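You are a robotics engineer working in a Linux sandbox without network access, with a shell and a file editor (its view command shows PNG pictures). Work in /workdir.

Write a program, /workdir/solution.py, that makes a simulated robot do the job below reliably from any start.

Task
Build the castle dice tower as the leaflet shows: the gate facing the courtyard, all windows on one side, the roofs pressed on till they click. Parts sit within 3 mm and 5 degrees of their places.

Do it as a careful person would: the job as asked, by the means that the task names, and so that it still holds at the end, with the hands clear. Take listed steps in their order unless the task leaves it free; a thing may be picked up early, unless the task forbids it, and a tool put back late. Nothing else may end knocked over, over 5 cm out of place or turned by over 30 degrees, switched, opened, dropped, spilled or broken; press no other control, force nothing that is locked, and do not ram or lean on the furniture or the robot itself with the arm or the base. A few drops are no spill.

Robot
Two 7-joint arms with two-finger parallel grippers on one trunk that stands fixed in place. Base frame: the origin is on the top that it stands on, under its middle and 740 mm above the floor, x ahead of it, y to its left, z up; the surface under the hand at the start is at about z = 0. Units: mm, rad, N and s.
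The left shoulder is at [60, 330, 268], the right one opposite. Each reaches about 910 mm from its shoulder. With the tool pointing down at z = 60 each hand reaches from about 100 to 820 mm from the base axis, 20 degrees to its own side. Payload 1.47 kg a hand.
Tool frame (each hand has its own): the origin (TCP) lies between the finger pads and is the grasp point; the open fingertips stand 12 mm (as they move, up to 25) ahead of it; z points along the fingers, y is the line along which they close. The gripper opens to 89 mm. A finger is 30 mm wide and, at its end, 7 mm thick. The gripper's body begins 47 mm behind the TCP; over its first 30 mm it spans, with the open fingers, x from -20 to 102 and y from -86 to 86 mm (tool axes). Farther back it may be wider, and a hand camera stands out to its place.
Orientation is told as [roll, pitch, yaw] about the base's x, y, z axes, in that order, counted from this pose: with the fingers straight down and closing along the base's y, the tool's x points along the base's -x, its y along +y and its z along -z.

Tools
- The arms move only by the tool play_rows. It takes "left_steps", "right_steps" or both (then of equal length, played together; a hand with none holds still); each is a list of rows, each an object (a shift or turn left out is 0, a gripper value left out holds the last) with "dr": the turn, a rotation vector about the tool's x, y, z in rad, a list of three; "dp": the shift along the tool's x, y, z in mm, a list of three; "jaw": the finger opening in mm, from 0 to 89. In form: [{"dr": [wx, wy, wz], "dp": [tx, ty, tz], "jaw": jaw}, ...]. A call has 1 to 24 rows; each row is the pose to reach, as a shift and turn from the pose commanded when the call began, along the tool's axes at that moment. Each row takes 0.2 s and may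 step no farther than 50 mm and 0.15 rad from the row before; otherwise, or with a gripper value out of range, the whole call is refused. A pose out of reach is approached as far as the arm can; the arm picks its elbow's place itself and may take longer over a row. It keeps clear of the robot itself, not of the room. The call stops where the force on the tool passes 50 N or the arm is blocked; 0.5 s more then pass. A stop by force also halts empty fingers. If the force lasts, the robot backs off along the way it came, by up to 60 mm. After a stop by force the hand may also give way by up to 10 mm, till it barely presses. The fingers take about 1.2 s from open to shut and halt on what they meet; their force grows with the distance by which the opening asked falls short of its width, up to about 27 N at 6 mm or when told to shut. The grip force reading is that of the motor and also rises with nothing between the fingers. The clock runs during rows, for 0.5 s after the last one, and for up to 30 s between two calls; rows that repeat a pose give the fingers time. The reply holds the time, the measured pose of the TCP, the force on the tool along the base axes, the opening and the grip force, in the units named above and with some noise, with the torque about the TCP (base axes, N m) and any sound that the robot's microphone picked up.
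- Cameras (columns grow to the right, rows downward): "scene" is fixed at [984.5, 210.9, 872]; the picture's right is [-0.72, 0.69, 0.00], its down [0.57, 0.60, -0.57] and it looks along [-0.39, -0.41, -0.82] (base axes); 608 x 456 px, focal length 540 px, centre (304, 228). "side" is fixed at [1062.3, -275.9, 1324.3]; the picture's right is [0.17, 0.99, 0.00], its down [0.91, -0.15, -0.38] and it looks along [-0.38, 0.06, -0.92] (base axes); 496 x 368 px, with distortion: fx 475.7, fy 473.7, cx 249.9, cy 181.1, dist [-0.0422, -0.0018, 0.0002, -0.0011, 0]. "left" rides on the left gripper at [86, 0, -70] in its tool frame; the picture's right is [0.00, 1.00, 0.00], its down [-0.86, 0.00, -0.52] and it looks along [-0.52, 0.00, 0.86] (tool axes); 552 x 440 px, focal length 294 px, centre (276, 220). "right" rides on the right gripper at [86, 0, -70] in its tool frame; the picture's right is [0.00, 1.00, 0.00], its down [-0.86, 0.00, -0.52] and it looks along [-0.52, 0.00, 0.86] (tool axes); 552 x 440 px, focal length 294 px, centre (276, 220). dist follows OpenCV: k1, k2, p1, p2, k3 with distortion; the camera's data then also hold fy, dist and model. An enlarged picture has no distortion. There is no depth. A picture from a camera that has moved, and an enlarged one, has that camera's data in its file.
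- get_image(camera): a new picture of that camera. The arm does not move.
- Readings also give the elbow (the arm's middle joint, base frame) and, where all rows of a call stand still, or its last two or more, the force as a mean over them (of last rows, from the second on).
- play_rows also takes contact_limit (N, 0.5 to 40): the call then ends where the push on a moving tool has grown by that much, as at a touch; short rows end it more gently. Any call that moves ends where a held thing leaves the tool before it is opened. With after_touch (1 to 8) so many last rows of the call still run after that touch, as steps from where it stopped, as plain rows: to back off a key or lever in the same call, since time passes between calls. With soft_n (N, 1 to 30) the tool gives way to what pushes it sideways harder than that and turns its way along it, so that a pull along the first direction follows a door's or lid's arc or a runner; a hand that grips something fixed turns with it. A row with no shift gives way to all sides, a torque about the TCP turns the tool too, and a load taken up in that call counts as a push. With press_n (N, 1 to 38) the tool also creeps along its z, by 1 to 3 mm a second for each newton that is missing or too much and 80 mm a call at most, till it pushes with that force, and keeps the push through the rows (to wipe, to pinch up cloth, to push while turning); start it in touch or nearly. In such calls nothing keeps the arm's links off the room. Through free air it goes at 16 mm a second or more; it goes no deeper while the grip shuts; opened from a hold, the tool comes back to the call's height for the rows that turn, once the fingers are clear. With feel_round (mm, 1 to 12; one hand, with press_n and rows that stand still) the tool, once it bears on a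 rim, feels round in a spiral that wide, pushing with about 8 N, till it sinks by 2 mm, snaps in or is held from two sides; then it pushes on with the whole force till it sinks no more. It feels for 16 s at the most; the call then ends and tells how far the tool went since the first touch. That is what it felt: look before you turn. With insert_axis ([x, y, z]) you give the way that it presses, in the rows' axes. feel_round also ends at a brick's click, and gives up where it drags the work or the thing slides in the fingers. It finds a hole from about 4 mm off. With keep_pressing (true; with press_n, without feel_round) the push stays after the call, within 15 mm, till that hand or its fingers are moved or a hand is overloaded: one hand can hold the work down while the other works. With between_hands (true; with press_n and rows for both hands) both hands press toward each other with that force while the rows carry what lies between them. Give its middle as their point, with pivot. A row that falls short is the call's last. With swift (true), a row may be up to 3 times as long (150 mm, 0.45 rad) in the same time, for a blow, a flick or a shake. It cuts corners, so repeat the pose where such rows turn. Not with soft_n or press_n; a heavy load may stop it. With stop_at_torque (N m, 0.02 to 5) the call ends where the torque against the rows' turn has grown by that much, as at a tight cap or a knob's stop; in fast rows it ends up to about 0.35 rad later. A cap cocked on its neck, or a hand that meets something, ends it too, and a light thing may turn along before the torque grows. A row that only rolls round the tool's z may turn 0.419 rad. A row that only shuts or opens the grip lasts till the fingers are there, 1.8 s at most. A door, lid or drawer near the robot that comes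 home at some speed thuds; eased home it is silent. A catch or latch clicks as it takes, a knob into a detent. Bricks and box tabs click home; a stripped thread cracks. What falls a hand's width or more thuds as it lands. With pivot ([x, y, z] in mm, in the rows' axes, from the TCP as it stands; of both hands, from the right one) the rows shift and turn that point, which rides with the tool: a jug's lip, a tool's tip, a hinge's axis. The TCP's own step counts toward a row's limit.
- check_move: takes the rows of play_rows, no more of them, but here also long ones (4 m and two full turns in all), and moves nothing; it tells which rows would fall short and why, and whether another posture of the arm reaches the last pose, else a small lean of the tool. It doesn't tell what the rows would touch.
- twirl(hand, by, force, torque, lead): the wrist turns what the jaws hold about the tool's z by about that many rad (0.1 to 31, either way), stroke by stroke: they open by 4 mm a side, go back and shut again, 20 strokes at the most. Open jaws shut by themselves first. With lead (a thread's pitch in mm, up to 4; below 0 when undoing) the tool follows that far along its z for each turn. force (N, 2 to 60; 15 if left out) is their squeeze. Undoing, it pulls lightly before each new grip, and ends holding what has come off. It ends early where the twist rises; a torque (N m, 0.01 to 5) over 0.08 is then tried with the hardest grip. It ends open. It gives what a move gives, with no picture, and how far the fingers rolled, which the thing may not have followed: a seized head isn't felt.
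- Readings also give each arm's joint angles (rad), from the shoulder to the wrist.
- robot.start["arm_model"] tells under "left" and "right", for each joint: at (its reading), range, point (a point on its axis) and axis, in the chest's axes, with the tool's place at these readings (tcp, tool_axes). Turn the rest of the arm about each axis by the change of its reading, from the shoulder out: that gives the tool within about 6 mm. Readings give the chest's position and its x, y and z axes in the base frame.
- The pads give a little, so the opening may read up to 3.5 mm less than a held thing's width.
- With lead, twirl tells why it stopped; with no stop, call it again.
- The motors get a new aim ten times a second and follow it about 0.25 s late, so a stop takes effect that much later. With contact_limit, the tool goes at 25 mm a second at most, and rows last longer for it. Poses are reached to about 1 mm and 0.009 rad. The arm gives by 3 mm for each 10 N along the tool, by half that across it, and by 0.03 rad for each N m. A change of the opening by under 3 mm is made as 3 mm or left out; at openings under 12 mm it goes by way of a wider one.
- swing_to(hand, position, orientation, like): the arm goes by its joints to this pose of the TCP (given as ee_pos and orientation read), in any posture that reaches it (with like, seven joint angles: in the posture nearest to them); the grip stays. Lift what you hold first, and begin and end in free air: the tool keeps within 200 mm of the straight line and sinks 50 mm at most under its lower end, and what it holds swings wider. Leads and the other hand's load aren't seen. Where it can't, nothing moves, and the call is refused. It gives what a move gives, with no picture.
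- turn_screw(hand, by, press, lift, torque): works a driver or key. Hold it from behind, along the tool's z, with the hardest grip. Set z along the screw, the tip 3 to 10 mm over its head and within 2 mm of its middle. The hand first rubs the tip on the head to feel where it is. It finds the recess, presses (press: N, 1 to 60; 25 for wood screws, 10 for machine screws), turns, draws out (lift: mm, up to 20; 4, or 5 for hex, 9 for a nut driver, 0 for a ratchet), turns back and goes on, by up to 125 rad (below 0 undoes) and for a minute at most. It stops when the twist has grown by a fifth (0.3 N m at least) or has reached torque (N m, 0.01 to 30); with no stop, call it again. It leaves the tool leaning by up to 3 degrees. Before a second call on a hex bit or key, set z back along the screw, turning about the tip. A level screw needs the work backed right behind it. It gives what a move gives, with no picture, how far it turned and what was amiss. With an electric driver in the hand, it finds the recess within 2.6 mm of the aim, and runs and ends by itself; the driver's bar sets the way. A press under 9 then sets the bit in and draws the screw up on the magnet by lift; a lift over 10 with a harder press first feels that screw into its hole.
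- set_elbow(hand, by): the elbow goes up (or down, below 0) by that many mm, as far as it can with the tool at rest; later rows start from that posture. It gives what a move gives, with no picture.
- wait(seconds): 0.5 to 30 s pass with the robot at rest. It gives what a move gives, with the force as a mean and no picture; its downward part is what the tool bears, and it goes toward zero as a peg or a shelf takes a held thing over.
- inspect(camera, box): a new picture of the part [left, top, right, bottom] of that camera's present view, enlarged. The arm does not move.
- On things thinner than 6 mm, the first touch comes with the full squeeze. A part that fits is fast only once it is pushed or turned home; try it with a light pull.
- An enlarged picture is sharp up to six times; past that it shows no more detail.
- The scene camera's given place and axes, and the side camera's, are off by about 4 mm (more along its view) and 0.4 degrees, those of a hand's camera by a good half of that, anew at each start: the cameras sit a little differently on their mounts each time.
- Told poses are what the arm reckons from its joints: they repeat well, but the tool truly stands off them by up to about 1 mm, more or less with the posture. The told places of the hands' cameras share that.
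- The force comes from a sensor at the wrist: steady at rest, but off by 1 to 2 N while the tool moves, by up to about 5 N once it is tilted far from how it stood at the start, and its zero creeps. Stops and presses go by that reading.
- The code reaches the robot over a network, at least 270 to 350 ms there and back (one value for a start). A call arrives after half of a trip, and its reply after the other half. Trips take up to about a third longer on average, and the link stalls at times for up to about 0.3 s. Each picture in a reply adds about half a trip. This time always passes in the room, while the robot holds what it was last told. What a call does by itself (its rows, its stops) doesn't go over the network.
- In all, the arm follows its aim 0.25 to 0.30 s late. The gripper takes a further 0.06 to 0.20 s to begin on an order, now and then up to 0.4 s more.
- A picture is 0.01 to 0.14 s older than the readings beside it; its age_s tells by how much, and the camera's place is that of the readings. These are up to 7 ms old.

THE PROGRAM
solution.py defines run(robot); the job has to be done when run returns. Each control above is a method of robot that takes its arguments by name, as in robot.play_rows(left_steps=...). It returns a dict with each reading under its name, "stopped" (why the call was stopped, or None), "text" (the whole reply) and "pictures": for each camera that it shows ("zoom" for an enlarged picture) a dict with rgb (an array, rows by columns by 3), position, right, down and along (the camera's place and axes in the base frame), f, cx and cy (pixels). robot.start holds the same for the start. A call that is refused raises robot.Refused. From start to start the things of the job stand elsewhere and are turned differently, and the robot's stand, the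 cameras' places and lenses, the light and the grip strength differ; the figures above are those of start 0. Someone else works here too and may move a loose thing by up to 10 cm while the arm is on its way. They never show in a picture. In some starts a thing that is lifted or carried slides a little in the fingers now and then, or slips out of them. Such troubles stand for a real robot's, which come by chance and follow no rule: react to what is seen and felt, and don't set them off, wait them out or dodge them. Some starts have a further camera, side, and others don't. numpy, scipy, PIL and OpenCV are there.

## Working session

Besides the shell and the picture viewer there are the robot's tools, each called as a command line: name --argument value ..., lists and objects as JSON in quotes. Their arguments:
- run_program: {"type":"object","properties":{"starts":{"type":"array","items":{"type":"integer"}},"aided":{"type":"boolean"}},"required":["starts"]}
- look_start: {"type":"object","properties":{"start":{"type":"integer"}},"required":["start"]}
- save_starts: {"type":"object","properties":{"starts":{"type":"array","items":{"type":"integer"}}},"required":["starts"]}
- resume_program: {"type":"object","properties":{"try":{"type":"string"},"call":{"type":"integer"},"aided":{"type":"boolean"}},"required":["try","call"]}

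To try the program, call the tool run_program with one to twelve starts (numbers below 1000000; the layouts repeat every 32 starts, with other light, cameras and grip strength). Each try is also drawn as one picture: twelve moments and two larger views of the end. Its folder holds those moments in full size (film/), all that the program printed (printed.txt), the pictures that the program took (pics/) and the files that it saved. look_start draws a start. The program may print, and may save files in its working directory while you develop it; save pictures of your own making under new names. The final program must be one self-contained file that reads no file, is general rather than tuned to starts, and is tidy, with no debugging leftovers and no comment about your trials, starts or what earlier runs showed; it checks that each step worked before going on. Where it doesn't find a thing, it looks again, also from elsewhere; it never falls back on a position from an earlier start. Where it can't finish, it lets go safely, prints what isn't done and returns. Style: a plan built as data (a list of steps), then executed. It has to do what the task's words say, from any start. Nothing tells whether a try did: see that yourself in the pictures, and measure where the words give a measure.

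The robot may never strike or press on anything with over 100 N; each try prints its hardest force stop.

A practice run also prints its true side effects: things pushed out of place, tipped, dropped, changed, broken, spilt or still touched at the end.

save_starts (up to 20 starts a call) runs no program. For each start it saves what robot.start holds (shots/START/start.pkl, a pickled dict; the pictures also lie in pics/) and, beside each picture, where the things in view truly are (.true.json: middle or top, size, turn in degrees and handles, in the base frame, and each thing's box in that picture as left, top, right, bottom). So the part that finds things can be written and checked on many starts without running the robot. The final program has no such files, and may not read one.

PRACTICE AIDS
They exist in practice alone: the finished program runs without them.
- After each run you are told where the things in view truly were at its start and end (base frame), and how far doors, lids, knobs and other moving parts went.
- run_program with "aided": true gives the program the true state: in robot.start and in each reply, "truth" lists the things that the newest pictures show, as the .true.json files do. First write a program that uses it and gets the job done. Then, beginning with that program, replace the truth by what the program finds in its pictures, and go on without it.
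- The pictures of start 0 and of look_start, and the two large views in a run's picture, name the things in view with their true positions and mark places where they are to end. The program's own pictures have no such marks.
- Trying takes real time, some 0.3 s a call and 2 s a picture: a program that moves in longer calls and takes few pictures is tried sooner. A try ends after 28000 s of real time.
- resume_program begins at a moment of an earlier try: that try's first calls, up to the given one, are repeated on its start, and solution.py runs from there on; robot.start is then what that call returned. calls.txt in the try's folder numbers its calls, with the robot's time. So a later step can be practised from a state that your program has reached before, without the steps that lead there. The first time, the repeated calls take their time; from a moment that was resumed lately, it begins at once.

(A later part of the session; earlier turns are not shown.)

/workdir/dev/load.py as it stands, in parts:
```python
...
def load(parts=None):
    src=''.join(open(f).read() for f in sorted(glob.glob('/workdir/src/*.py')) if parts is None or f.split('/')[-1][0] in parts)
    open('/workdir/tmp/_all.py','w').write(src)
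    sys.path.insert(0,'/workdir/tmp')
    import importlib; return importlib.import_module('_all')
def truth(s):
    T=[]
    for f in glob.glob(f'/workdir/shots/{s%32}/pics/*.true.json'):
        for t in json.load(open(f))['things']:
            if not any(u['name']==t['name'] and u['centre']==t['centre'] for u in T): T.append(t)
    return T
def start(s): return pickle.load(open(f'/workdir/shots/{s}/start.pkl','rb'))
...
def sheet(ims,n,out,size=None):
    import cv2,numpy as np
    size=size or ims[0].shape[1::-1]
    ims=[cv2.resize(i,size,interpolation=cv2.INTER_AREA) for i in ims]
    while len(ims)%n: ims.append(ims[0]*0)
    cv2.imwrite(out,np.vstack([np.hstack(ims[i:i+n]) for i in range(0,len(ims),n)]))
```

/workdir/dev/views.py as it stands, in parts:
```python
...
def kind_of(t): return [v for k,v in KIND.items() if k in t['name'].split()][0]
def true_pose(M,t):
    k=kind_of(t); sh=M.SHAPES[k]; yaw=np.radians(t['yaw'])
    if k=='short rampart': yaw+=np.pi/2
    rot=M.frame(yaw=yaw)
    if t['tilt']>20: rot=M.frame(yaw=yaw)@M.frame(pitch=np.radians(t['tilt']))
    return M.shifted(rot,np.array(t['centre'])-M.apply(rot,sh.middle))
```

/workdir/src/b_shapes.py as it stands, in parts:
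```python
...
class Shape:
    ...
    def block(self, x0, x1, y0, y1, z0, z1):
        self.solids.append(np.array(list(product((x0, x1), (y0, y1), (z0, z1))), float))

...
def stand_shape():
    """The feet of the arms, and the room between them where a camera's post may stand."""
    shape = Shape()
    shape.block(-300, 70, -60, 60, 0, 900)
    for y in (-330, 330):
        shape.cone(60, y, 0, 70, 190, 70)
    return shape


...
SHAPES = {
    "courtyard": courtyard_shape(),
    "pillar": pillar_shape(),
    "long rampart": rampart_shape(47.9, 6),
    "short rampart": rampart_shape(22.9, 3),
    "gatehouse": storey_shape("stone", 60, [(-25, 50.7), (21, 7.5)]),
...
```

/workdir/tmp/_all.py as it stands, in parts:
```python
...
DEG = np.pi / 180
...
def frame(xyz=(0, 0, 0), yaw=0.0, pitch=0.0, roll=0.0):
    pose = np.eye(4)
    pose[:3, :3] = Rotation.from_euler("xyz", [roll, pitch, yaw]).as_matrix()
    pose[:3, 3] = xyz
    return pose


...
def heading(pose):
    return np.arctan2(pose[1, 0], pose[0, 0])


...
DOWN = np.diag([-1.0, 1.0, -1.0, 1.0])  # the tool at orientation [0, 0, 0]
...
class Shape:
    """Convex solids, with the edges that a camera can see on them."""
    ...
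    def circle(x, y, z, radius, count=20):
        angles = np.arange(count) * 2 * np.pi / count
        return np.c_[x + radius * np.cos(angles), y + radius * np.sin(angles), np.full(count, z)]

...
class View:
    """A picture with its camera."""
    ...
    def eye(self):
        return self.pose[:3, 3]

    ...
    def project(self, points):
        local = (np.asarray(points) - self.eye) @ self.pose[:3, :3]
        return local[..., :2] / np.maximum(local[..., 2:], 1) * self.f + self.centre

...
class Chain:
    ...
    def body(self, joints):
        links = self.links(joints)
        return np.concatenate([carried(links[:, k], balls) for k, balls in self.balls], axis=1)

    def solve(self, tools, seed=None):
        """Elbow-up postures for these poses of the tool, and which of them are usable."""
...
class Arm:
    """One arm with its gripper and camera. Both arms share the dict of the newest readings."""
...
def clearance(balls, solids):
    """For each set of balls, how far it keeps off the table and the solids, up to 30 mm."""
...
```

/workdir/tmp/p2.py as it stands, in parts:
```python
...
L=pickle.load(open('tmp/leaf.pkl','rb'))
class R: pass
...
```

View /workdir/tmp/a.png

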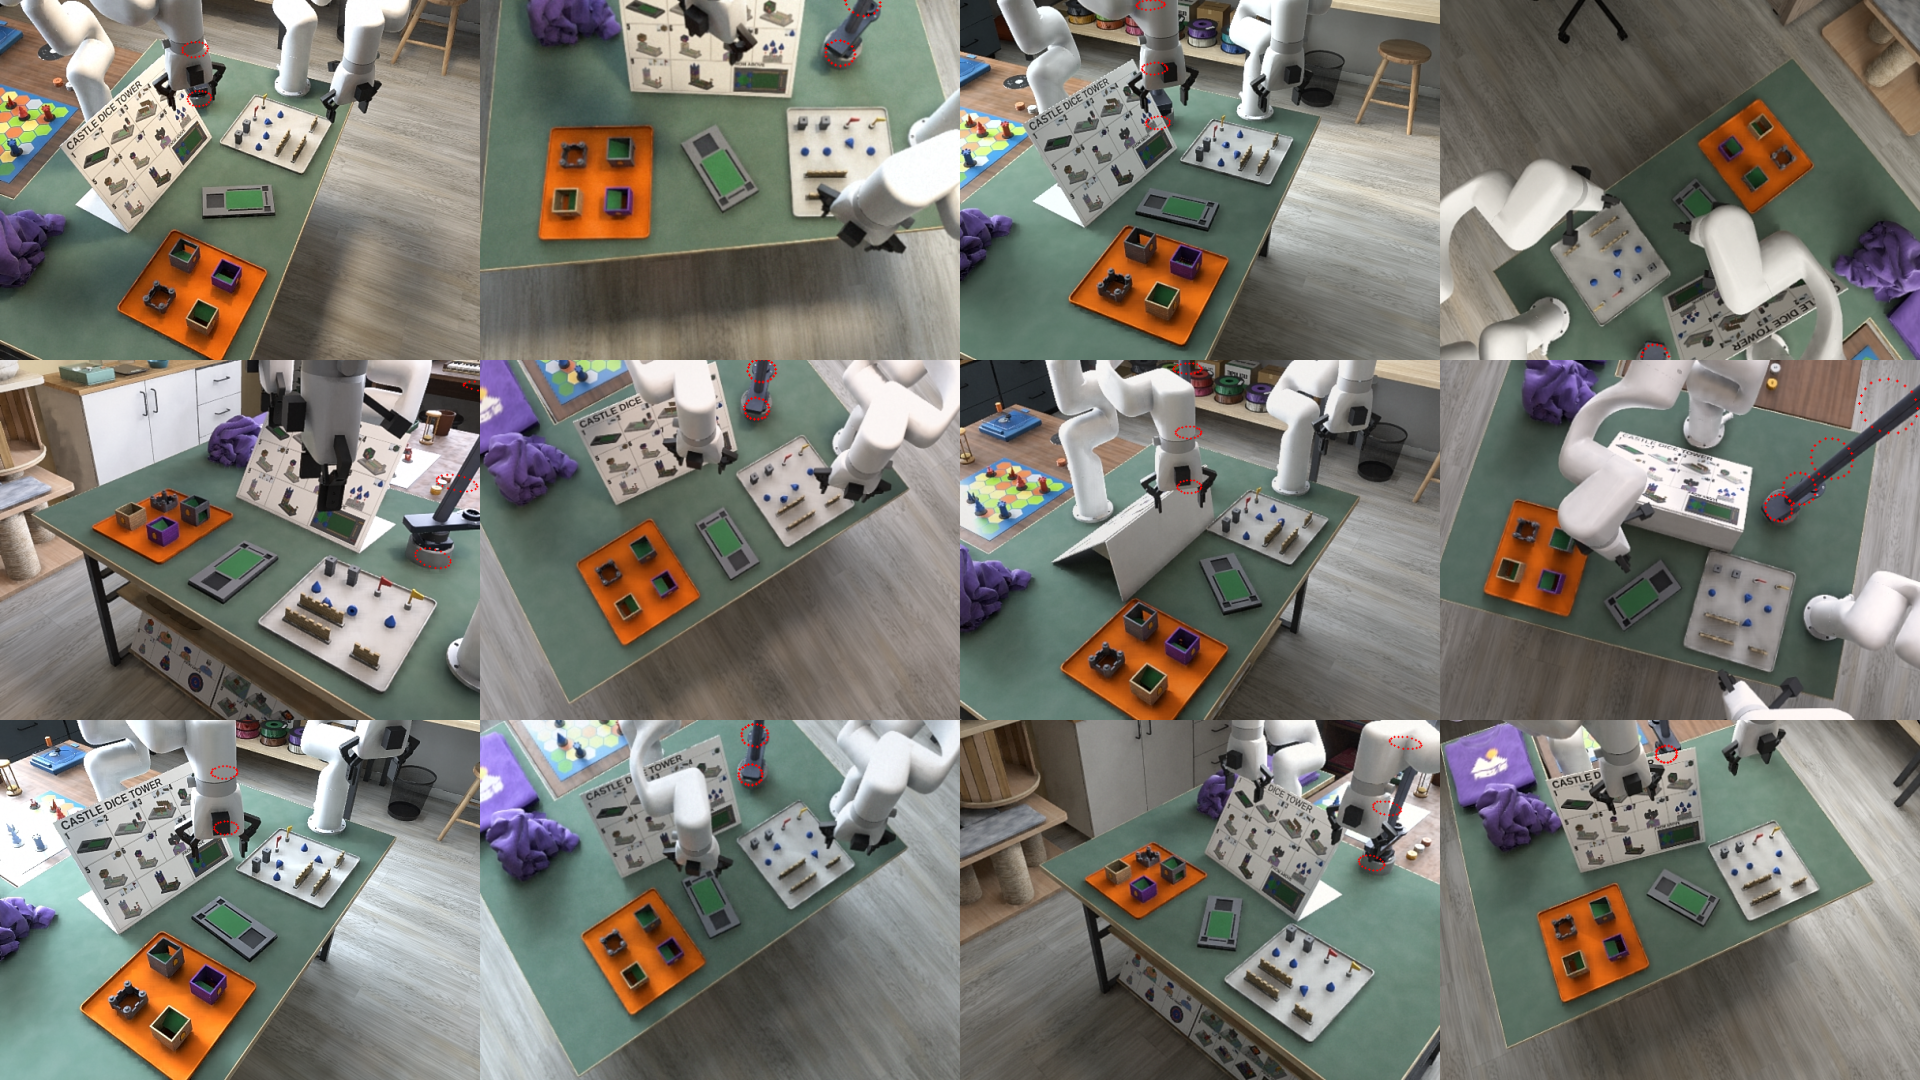

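```bash
cd /workdir && python - <<'E'
import cv2,numpy as np,sys
sys.path.insert(0,'dev')
from load import *
M=load('abcde')
ims=[]
for s,k in ((25,'side'),(19,'side'),(19,'scene'),(7,'scene'),(13,'scene'),(6,'scene'),(25,'scene'),(14,'scene')):
    st=start(s); v=M.View(st['pictures'][k]); c=v.project([-30,0,200]); K=2.4
    A=np.array([[K,0,240-K*c[0]],[0,K,300-K*c[1]]]); im=cv2.warpAffine(v.rgb[...,::-1].copy(),A,(480,600),flags=cv2.INTER_CUBIC)
    def pl(P,col):
        for u in v.project(P): cv2.circle(im,tuple(int(x) for x in A@[*u,1]),1,col,-1)
    for z in (0,100): pl(M.Shape.circle(0,0,z,55,40),(0,0,255))
    for z in (100,200,300,400,500,600): pl(M.Shape.circle(-60,0,z,25),(0,255,255))
    ims.append(im)
sheet(ims,4,'tmp/a.png')
E
```

```text
(no output)
```

View /workdir/tmp/a.png

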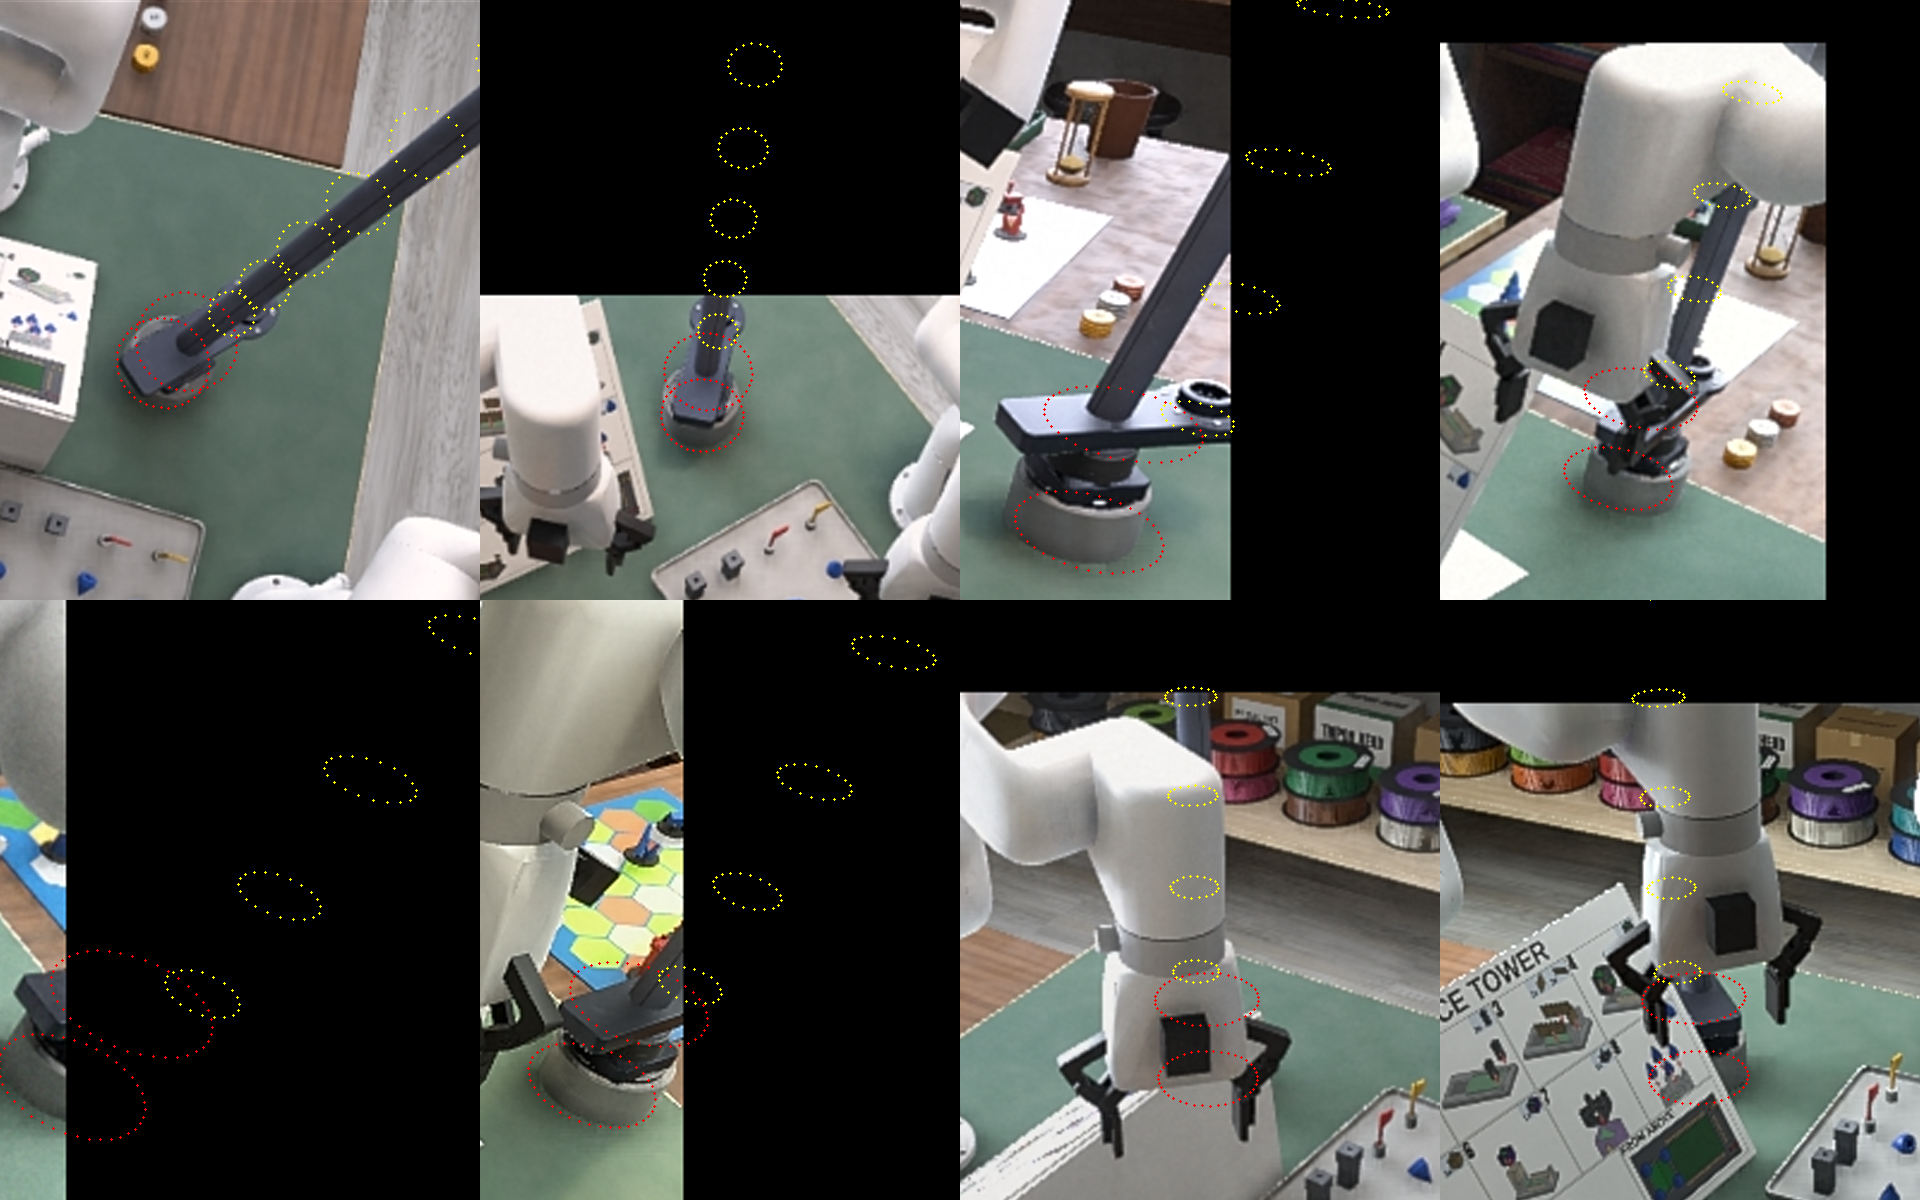

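```bash
cd /workdir && python - <<'E'
p='/workdir/src/b_shapes.py'; s=open(p).read()
s=s.replace('''    """The feet of the arms, and the room between them where a camera's post may stand."""
    shape = Shape()
    shape.block(-300, 70, -60, 60, 0, 900)
''','''    """The feet of the arms, and the post between them."""
    shape = Shape()
    shape.block(-300, 70, -60, 60, 0, 110)
    shape.block(-300, 25, -30, 30, 0, 900)
''')
open(p,'w').write(s)
E
export OMP_NUM_THREADS=1; python tmp/p2.py 1 14 19 25 28
cat > tmp/p3.py <<'E'
exec(open('tmp/p2.py').read().split('for s in map')[0])
for s in (1,14,19,28):
    r=R(); r.start=start(s); rd=dict(r.start); arms=[Arm(r,h,rd) for h in('left','right')]
    T=truth(s); P={kind_of(t):true_pose(M,t) for t in T}
    p=P['yellow pennant']; g=P['courtyard']@frame((81,36,40)); print(s,p[:3,3],heading(p)/DEG,g[:3,3],heading(g)/DEG, arms[0].chain.limits.T if s==1 else '')
    for arm in arms:
        for nm,q in (('src',p),('dst',g)):
          for flip in (0,np.pi):
            angs=np.arange(-75,76,7.5)
            tools=np.array([q@frame((0,0,43),pitch=a*DEG)@frame(yaw=flip)@DOWN@frame((0,0,-17)) for a in angs])
            j,ok=arm.chain.solve(tools)
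            a=clearance(arm.chain.body(j),[(stand_shape(),np.eye(4))]); b=clearance(arm.chain.body(j),[(SHAPES['leaflet'],L[s][0])])
            print('  ',arm.side[0],nm,int(flip),''.join('.' if not o else 'P' if x<0 else 'L' if y<0 else 'o' for o,x,y in zip(ok,a,b)), j[10], a[10].round())
E
python tmp/p3.py
```

```text
1 beige r c1.1 t15>15 (0s) | roofL r c4.0 t19>98 (2s) | yello r c1.5 t15>15 (0s)
14 roofL r c3.6 t35>82 (6s) | roofL r c4.5 t27>90 (4s)
19 roofL r c3.9 t35>82 (3s) | roofL l c3.8 t35>82 (1s) | yello r c1.3 t8>8 (0s)
25 roofL r c3.7 t35>82 (5s) | roofL l c3.7 t35>82 (4s) | yello r c1.1 t15>15 (0s)
28 roofL l c3.7 t35>82 (4s) | roofL l c3.9 t35>82 (1s) | yello r c1.4 t8>8 (0s)
1 [128.35 186.44   4.  ] 130.0 [453.33  45.31  40.  ] 71.00000000000001 [[-3.05 -2.02 -3.05 -0.05 -3.05 -1.66 -3.05]
 [ 3.05  2.06  3.05  3.16  3.05  3.11  3.05]]
   l src 0 ooooooo.............. [ 1.13 -1.14  0.    3.3  -0.    0.98  0.25] 30.0
   l src 3 ..................... [ 1.13 -1.14  0.    3.3  -0.    0.98 -2.89] 30.0
   l dst 0 ooooooooooooooooooooo [ 0.63  0.23  0.    2.15 -0.    0.76 -1.28] 30.0
   l dst 3 ooooooooooooooooooooo [ 0.63  0.23  0.    2.15 -0.    0.76  1.87] 30.0
   r src 0 ooooooooooooPPPPPP... [1.44 0.4  0.   2.03 0.   0.72 2.31] 13.0
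   r src 3 ooooooooooooPPPPPP... [ 1.44  0.4   0.    2.03  0.    0.72 -0.83] 13.0
   r dst 0 oooooooooooooooL..... [0.76 0.39 0.   1.91 0.   0.84 2.66] 30.0
   r dst 3 .ooooooooooooooL..... [ 0.76  0.39  0.    1.91  0.    0.84 -0.48] 30.0
14 [129.98 174.02   4.  ] 135.0 [467.   -3.4  40. ] 51.0 
   l src 0 ooooooo.............. [ 1.15 -0.99  0.    3.26  0.    0.87  0.36] 30.0
   l src 3 ..................... [ 1.15 -0.99  0.    3.26  0.    0.87 -2.78] 30.0
   l dst 0 ooooooooooooooooooooo [ 0.69  0.34  0.    1.99  0.    0.81 -1.56] 30.0
   l dst 3 ooooooooooooooooooooo [0.69 0.34 0.   1.99 0.   0.81 1.58] 30.0
   r src 0 ooooooooooooPPPPPPP.. [1.43 0.36 0.   2.08 0.   0.7  2.22] 14.0
   r src 3 ooooooooooooPPPPPPP.. [ 1.43  0.36  0.    2.08  0.    0.7  -0.92] 14.0
   r dst 0 oooo....o............ [0.68 0.33 0.   2.01 0.   0.81 2.93] 30.0
   r dst 3 ...o....oooooooL..... [ 0.68  0.33  0.    2.    0.    0.81 -0.21] 30.0
19 [129.98 174.02   4.  ] 135.0 [438.18 -73.73  40.  ] -135.0 
   l src 0 ooooooo.............. [ 1.15 -1.    0.    3.26 -0.    0.87  0.36] 30.0
   l src 3 ..................... [ 1.15 -1.    0.    3.26 -0.    0.87 -2.78] 30.0
   l dst 0 oooooooooooooooooooLL [0.82 0.42 0.   1.87 0.   0.85 1.6 ] 30.0
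   l dst 3 oooooooooooooooooooLL [ 0.82  0.42  0.    1.87  0.    0.85 -1.54] 30.0
   r src 0 ooooooooooooPPPPPPP.. [ 1.43  0.36  0.    2.08 -0.    0.7   2.22] 14.0
   r src 3 ooooooooooooPPPPPPP.. [ 1.43  0.36  0.    2.08 -0.    0.7  -0.92] 14.0
   r dst 0 ...Looooooooo........ [ 0.6   0.15  0.    2.27  0.    0.73 -0.19] 30.0
   r dst 3 ............o....ooLL [0.6  0.15 0.   2.27 0.   0.73 2.95] 30.0
28 [129.98 174.02   4.  ] 135.0 [ 419.98 -132.5    40.  ] -143.0 
   l src 0 ooooooo.............. [ 1.15 -0.99  0.    3.26 -0.    0.87  0.36] 30.0
   l src 3 ..................... [ 1.15 -1.    0.    3.26 -0.    0.87 -2.78] 30.0
   l dst 0 oooooooooooooooooLLLL [0.91 0.52 0.   1.71 0.   0.91 1.56] 30.0
   l dst 3 oooooooooooooooooLLLL [ 0.91  0.52  0.    1.71  0.    0.91 -1.59] 30.0
   r src 0 ooooooooooooPPPPPPP.. [1.43 0.36 0.   2.08 0.   0.7  2.22] 14.0
   r src 3 ooooooooooooPPPPPPP.. [ 1.43  0.36  0.    2.08  0.    0.7  -0.92] 14.0
   r dst 0 .LLoooooooooo........ [ 0.5   0.01  0.    2.44  0.    0.69 -0.14] 30.0
   r dst 3 .................L... [0.5  0.01 0.   2.44 0.   0.69 3.  ] 30.0
```

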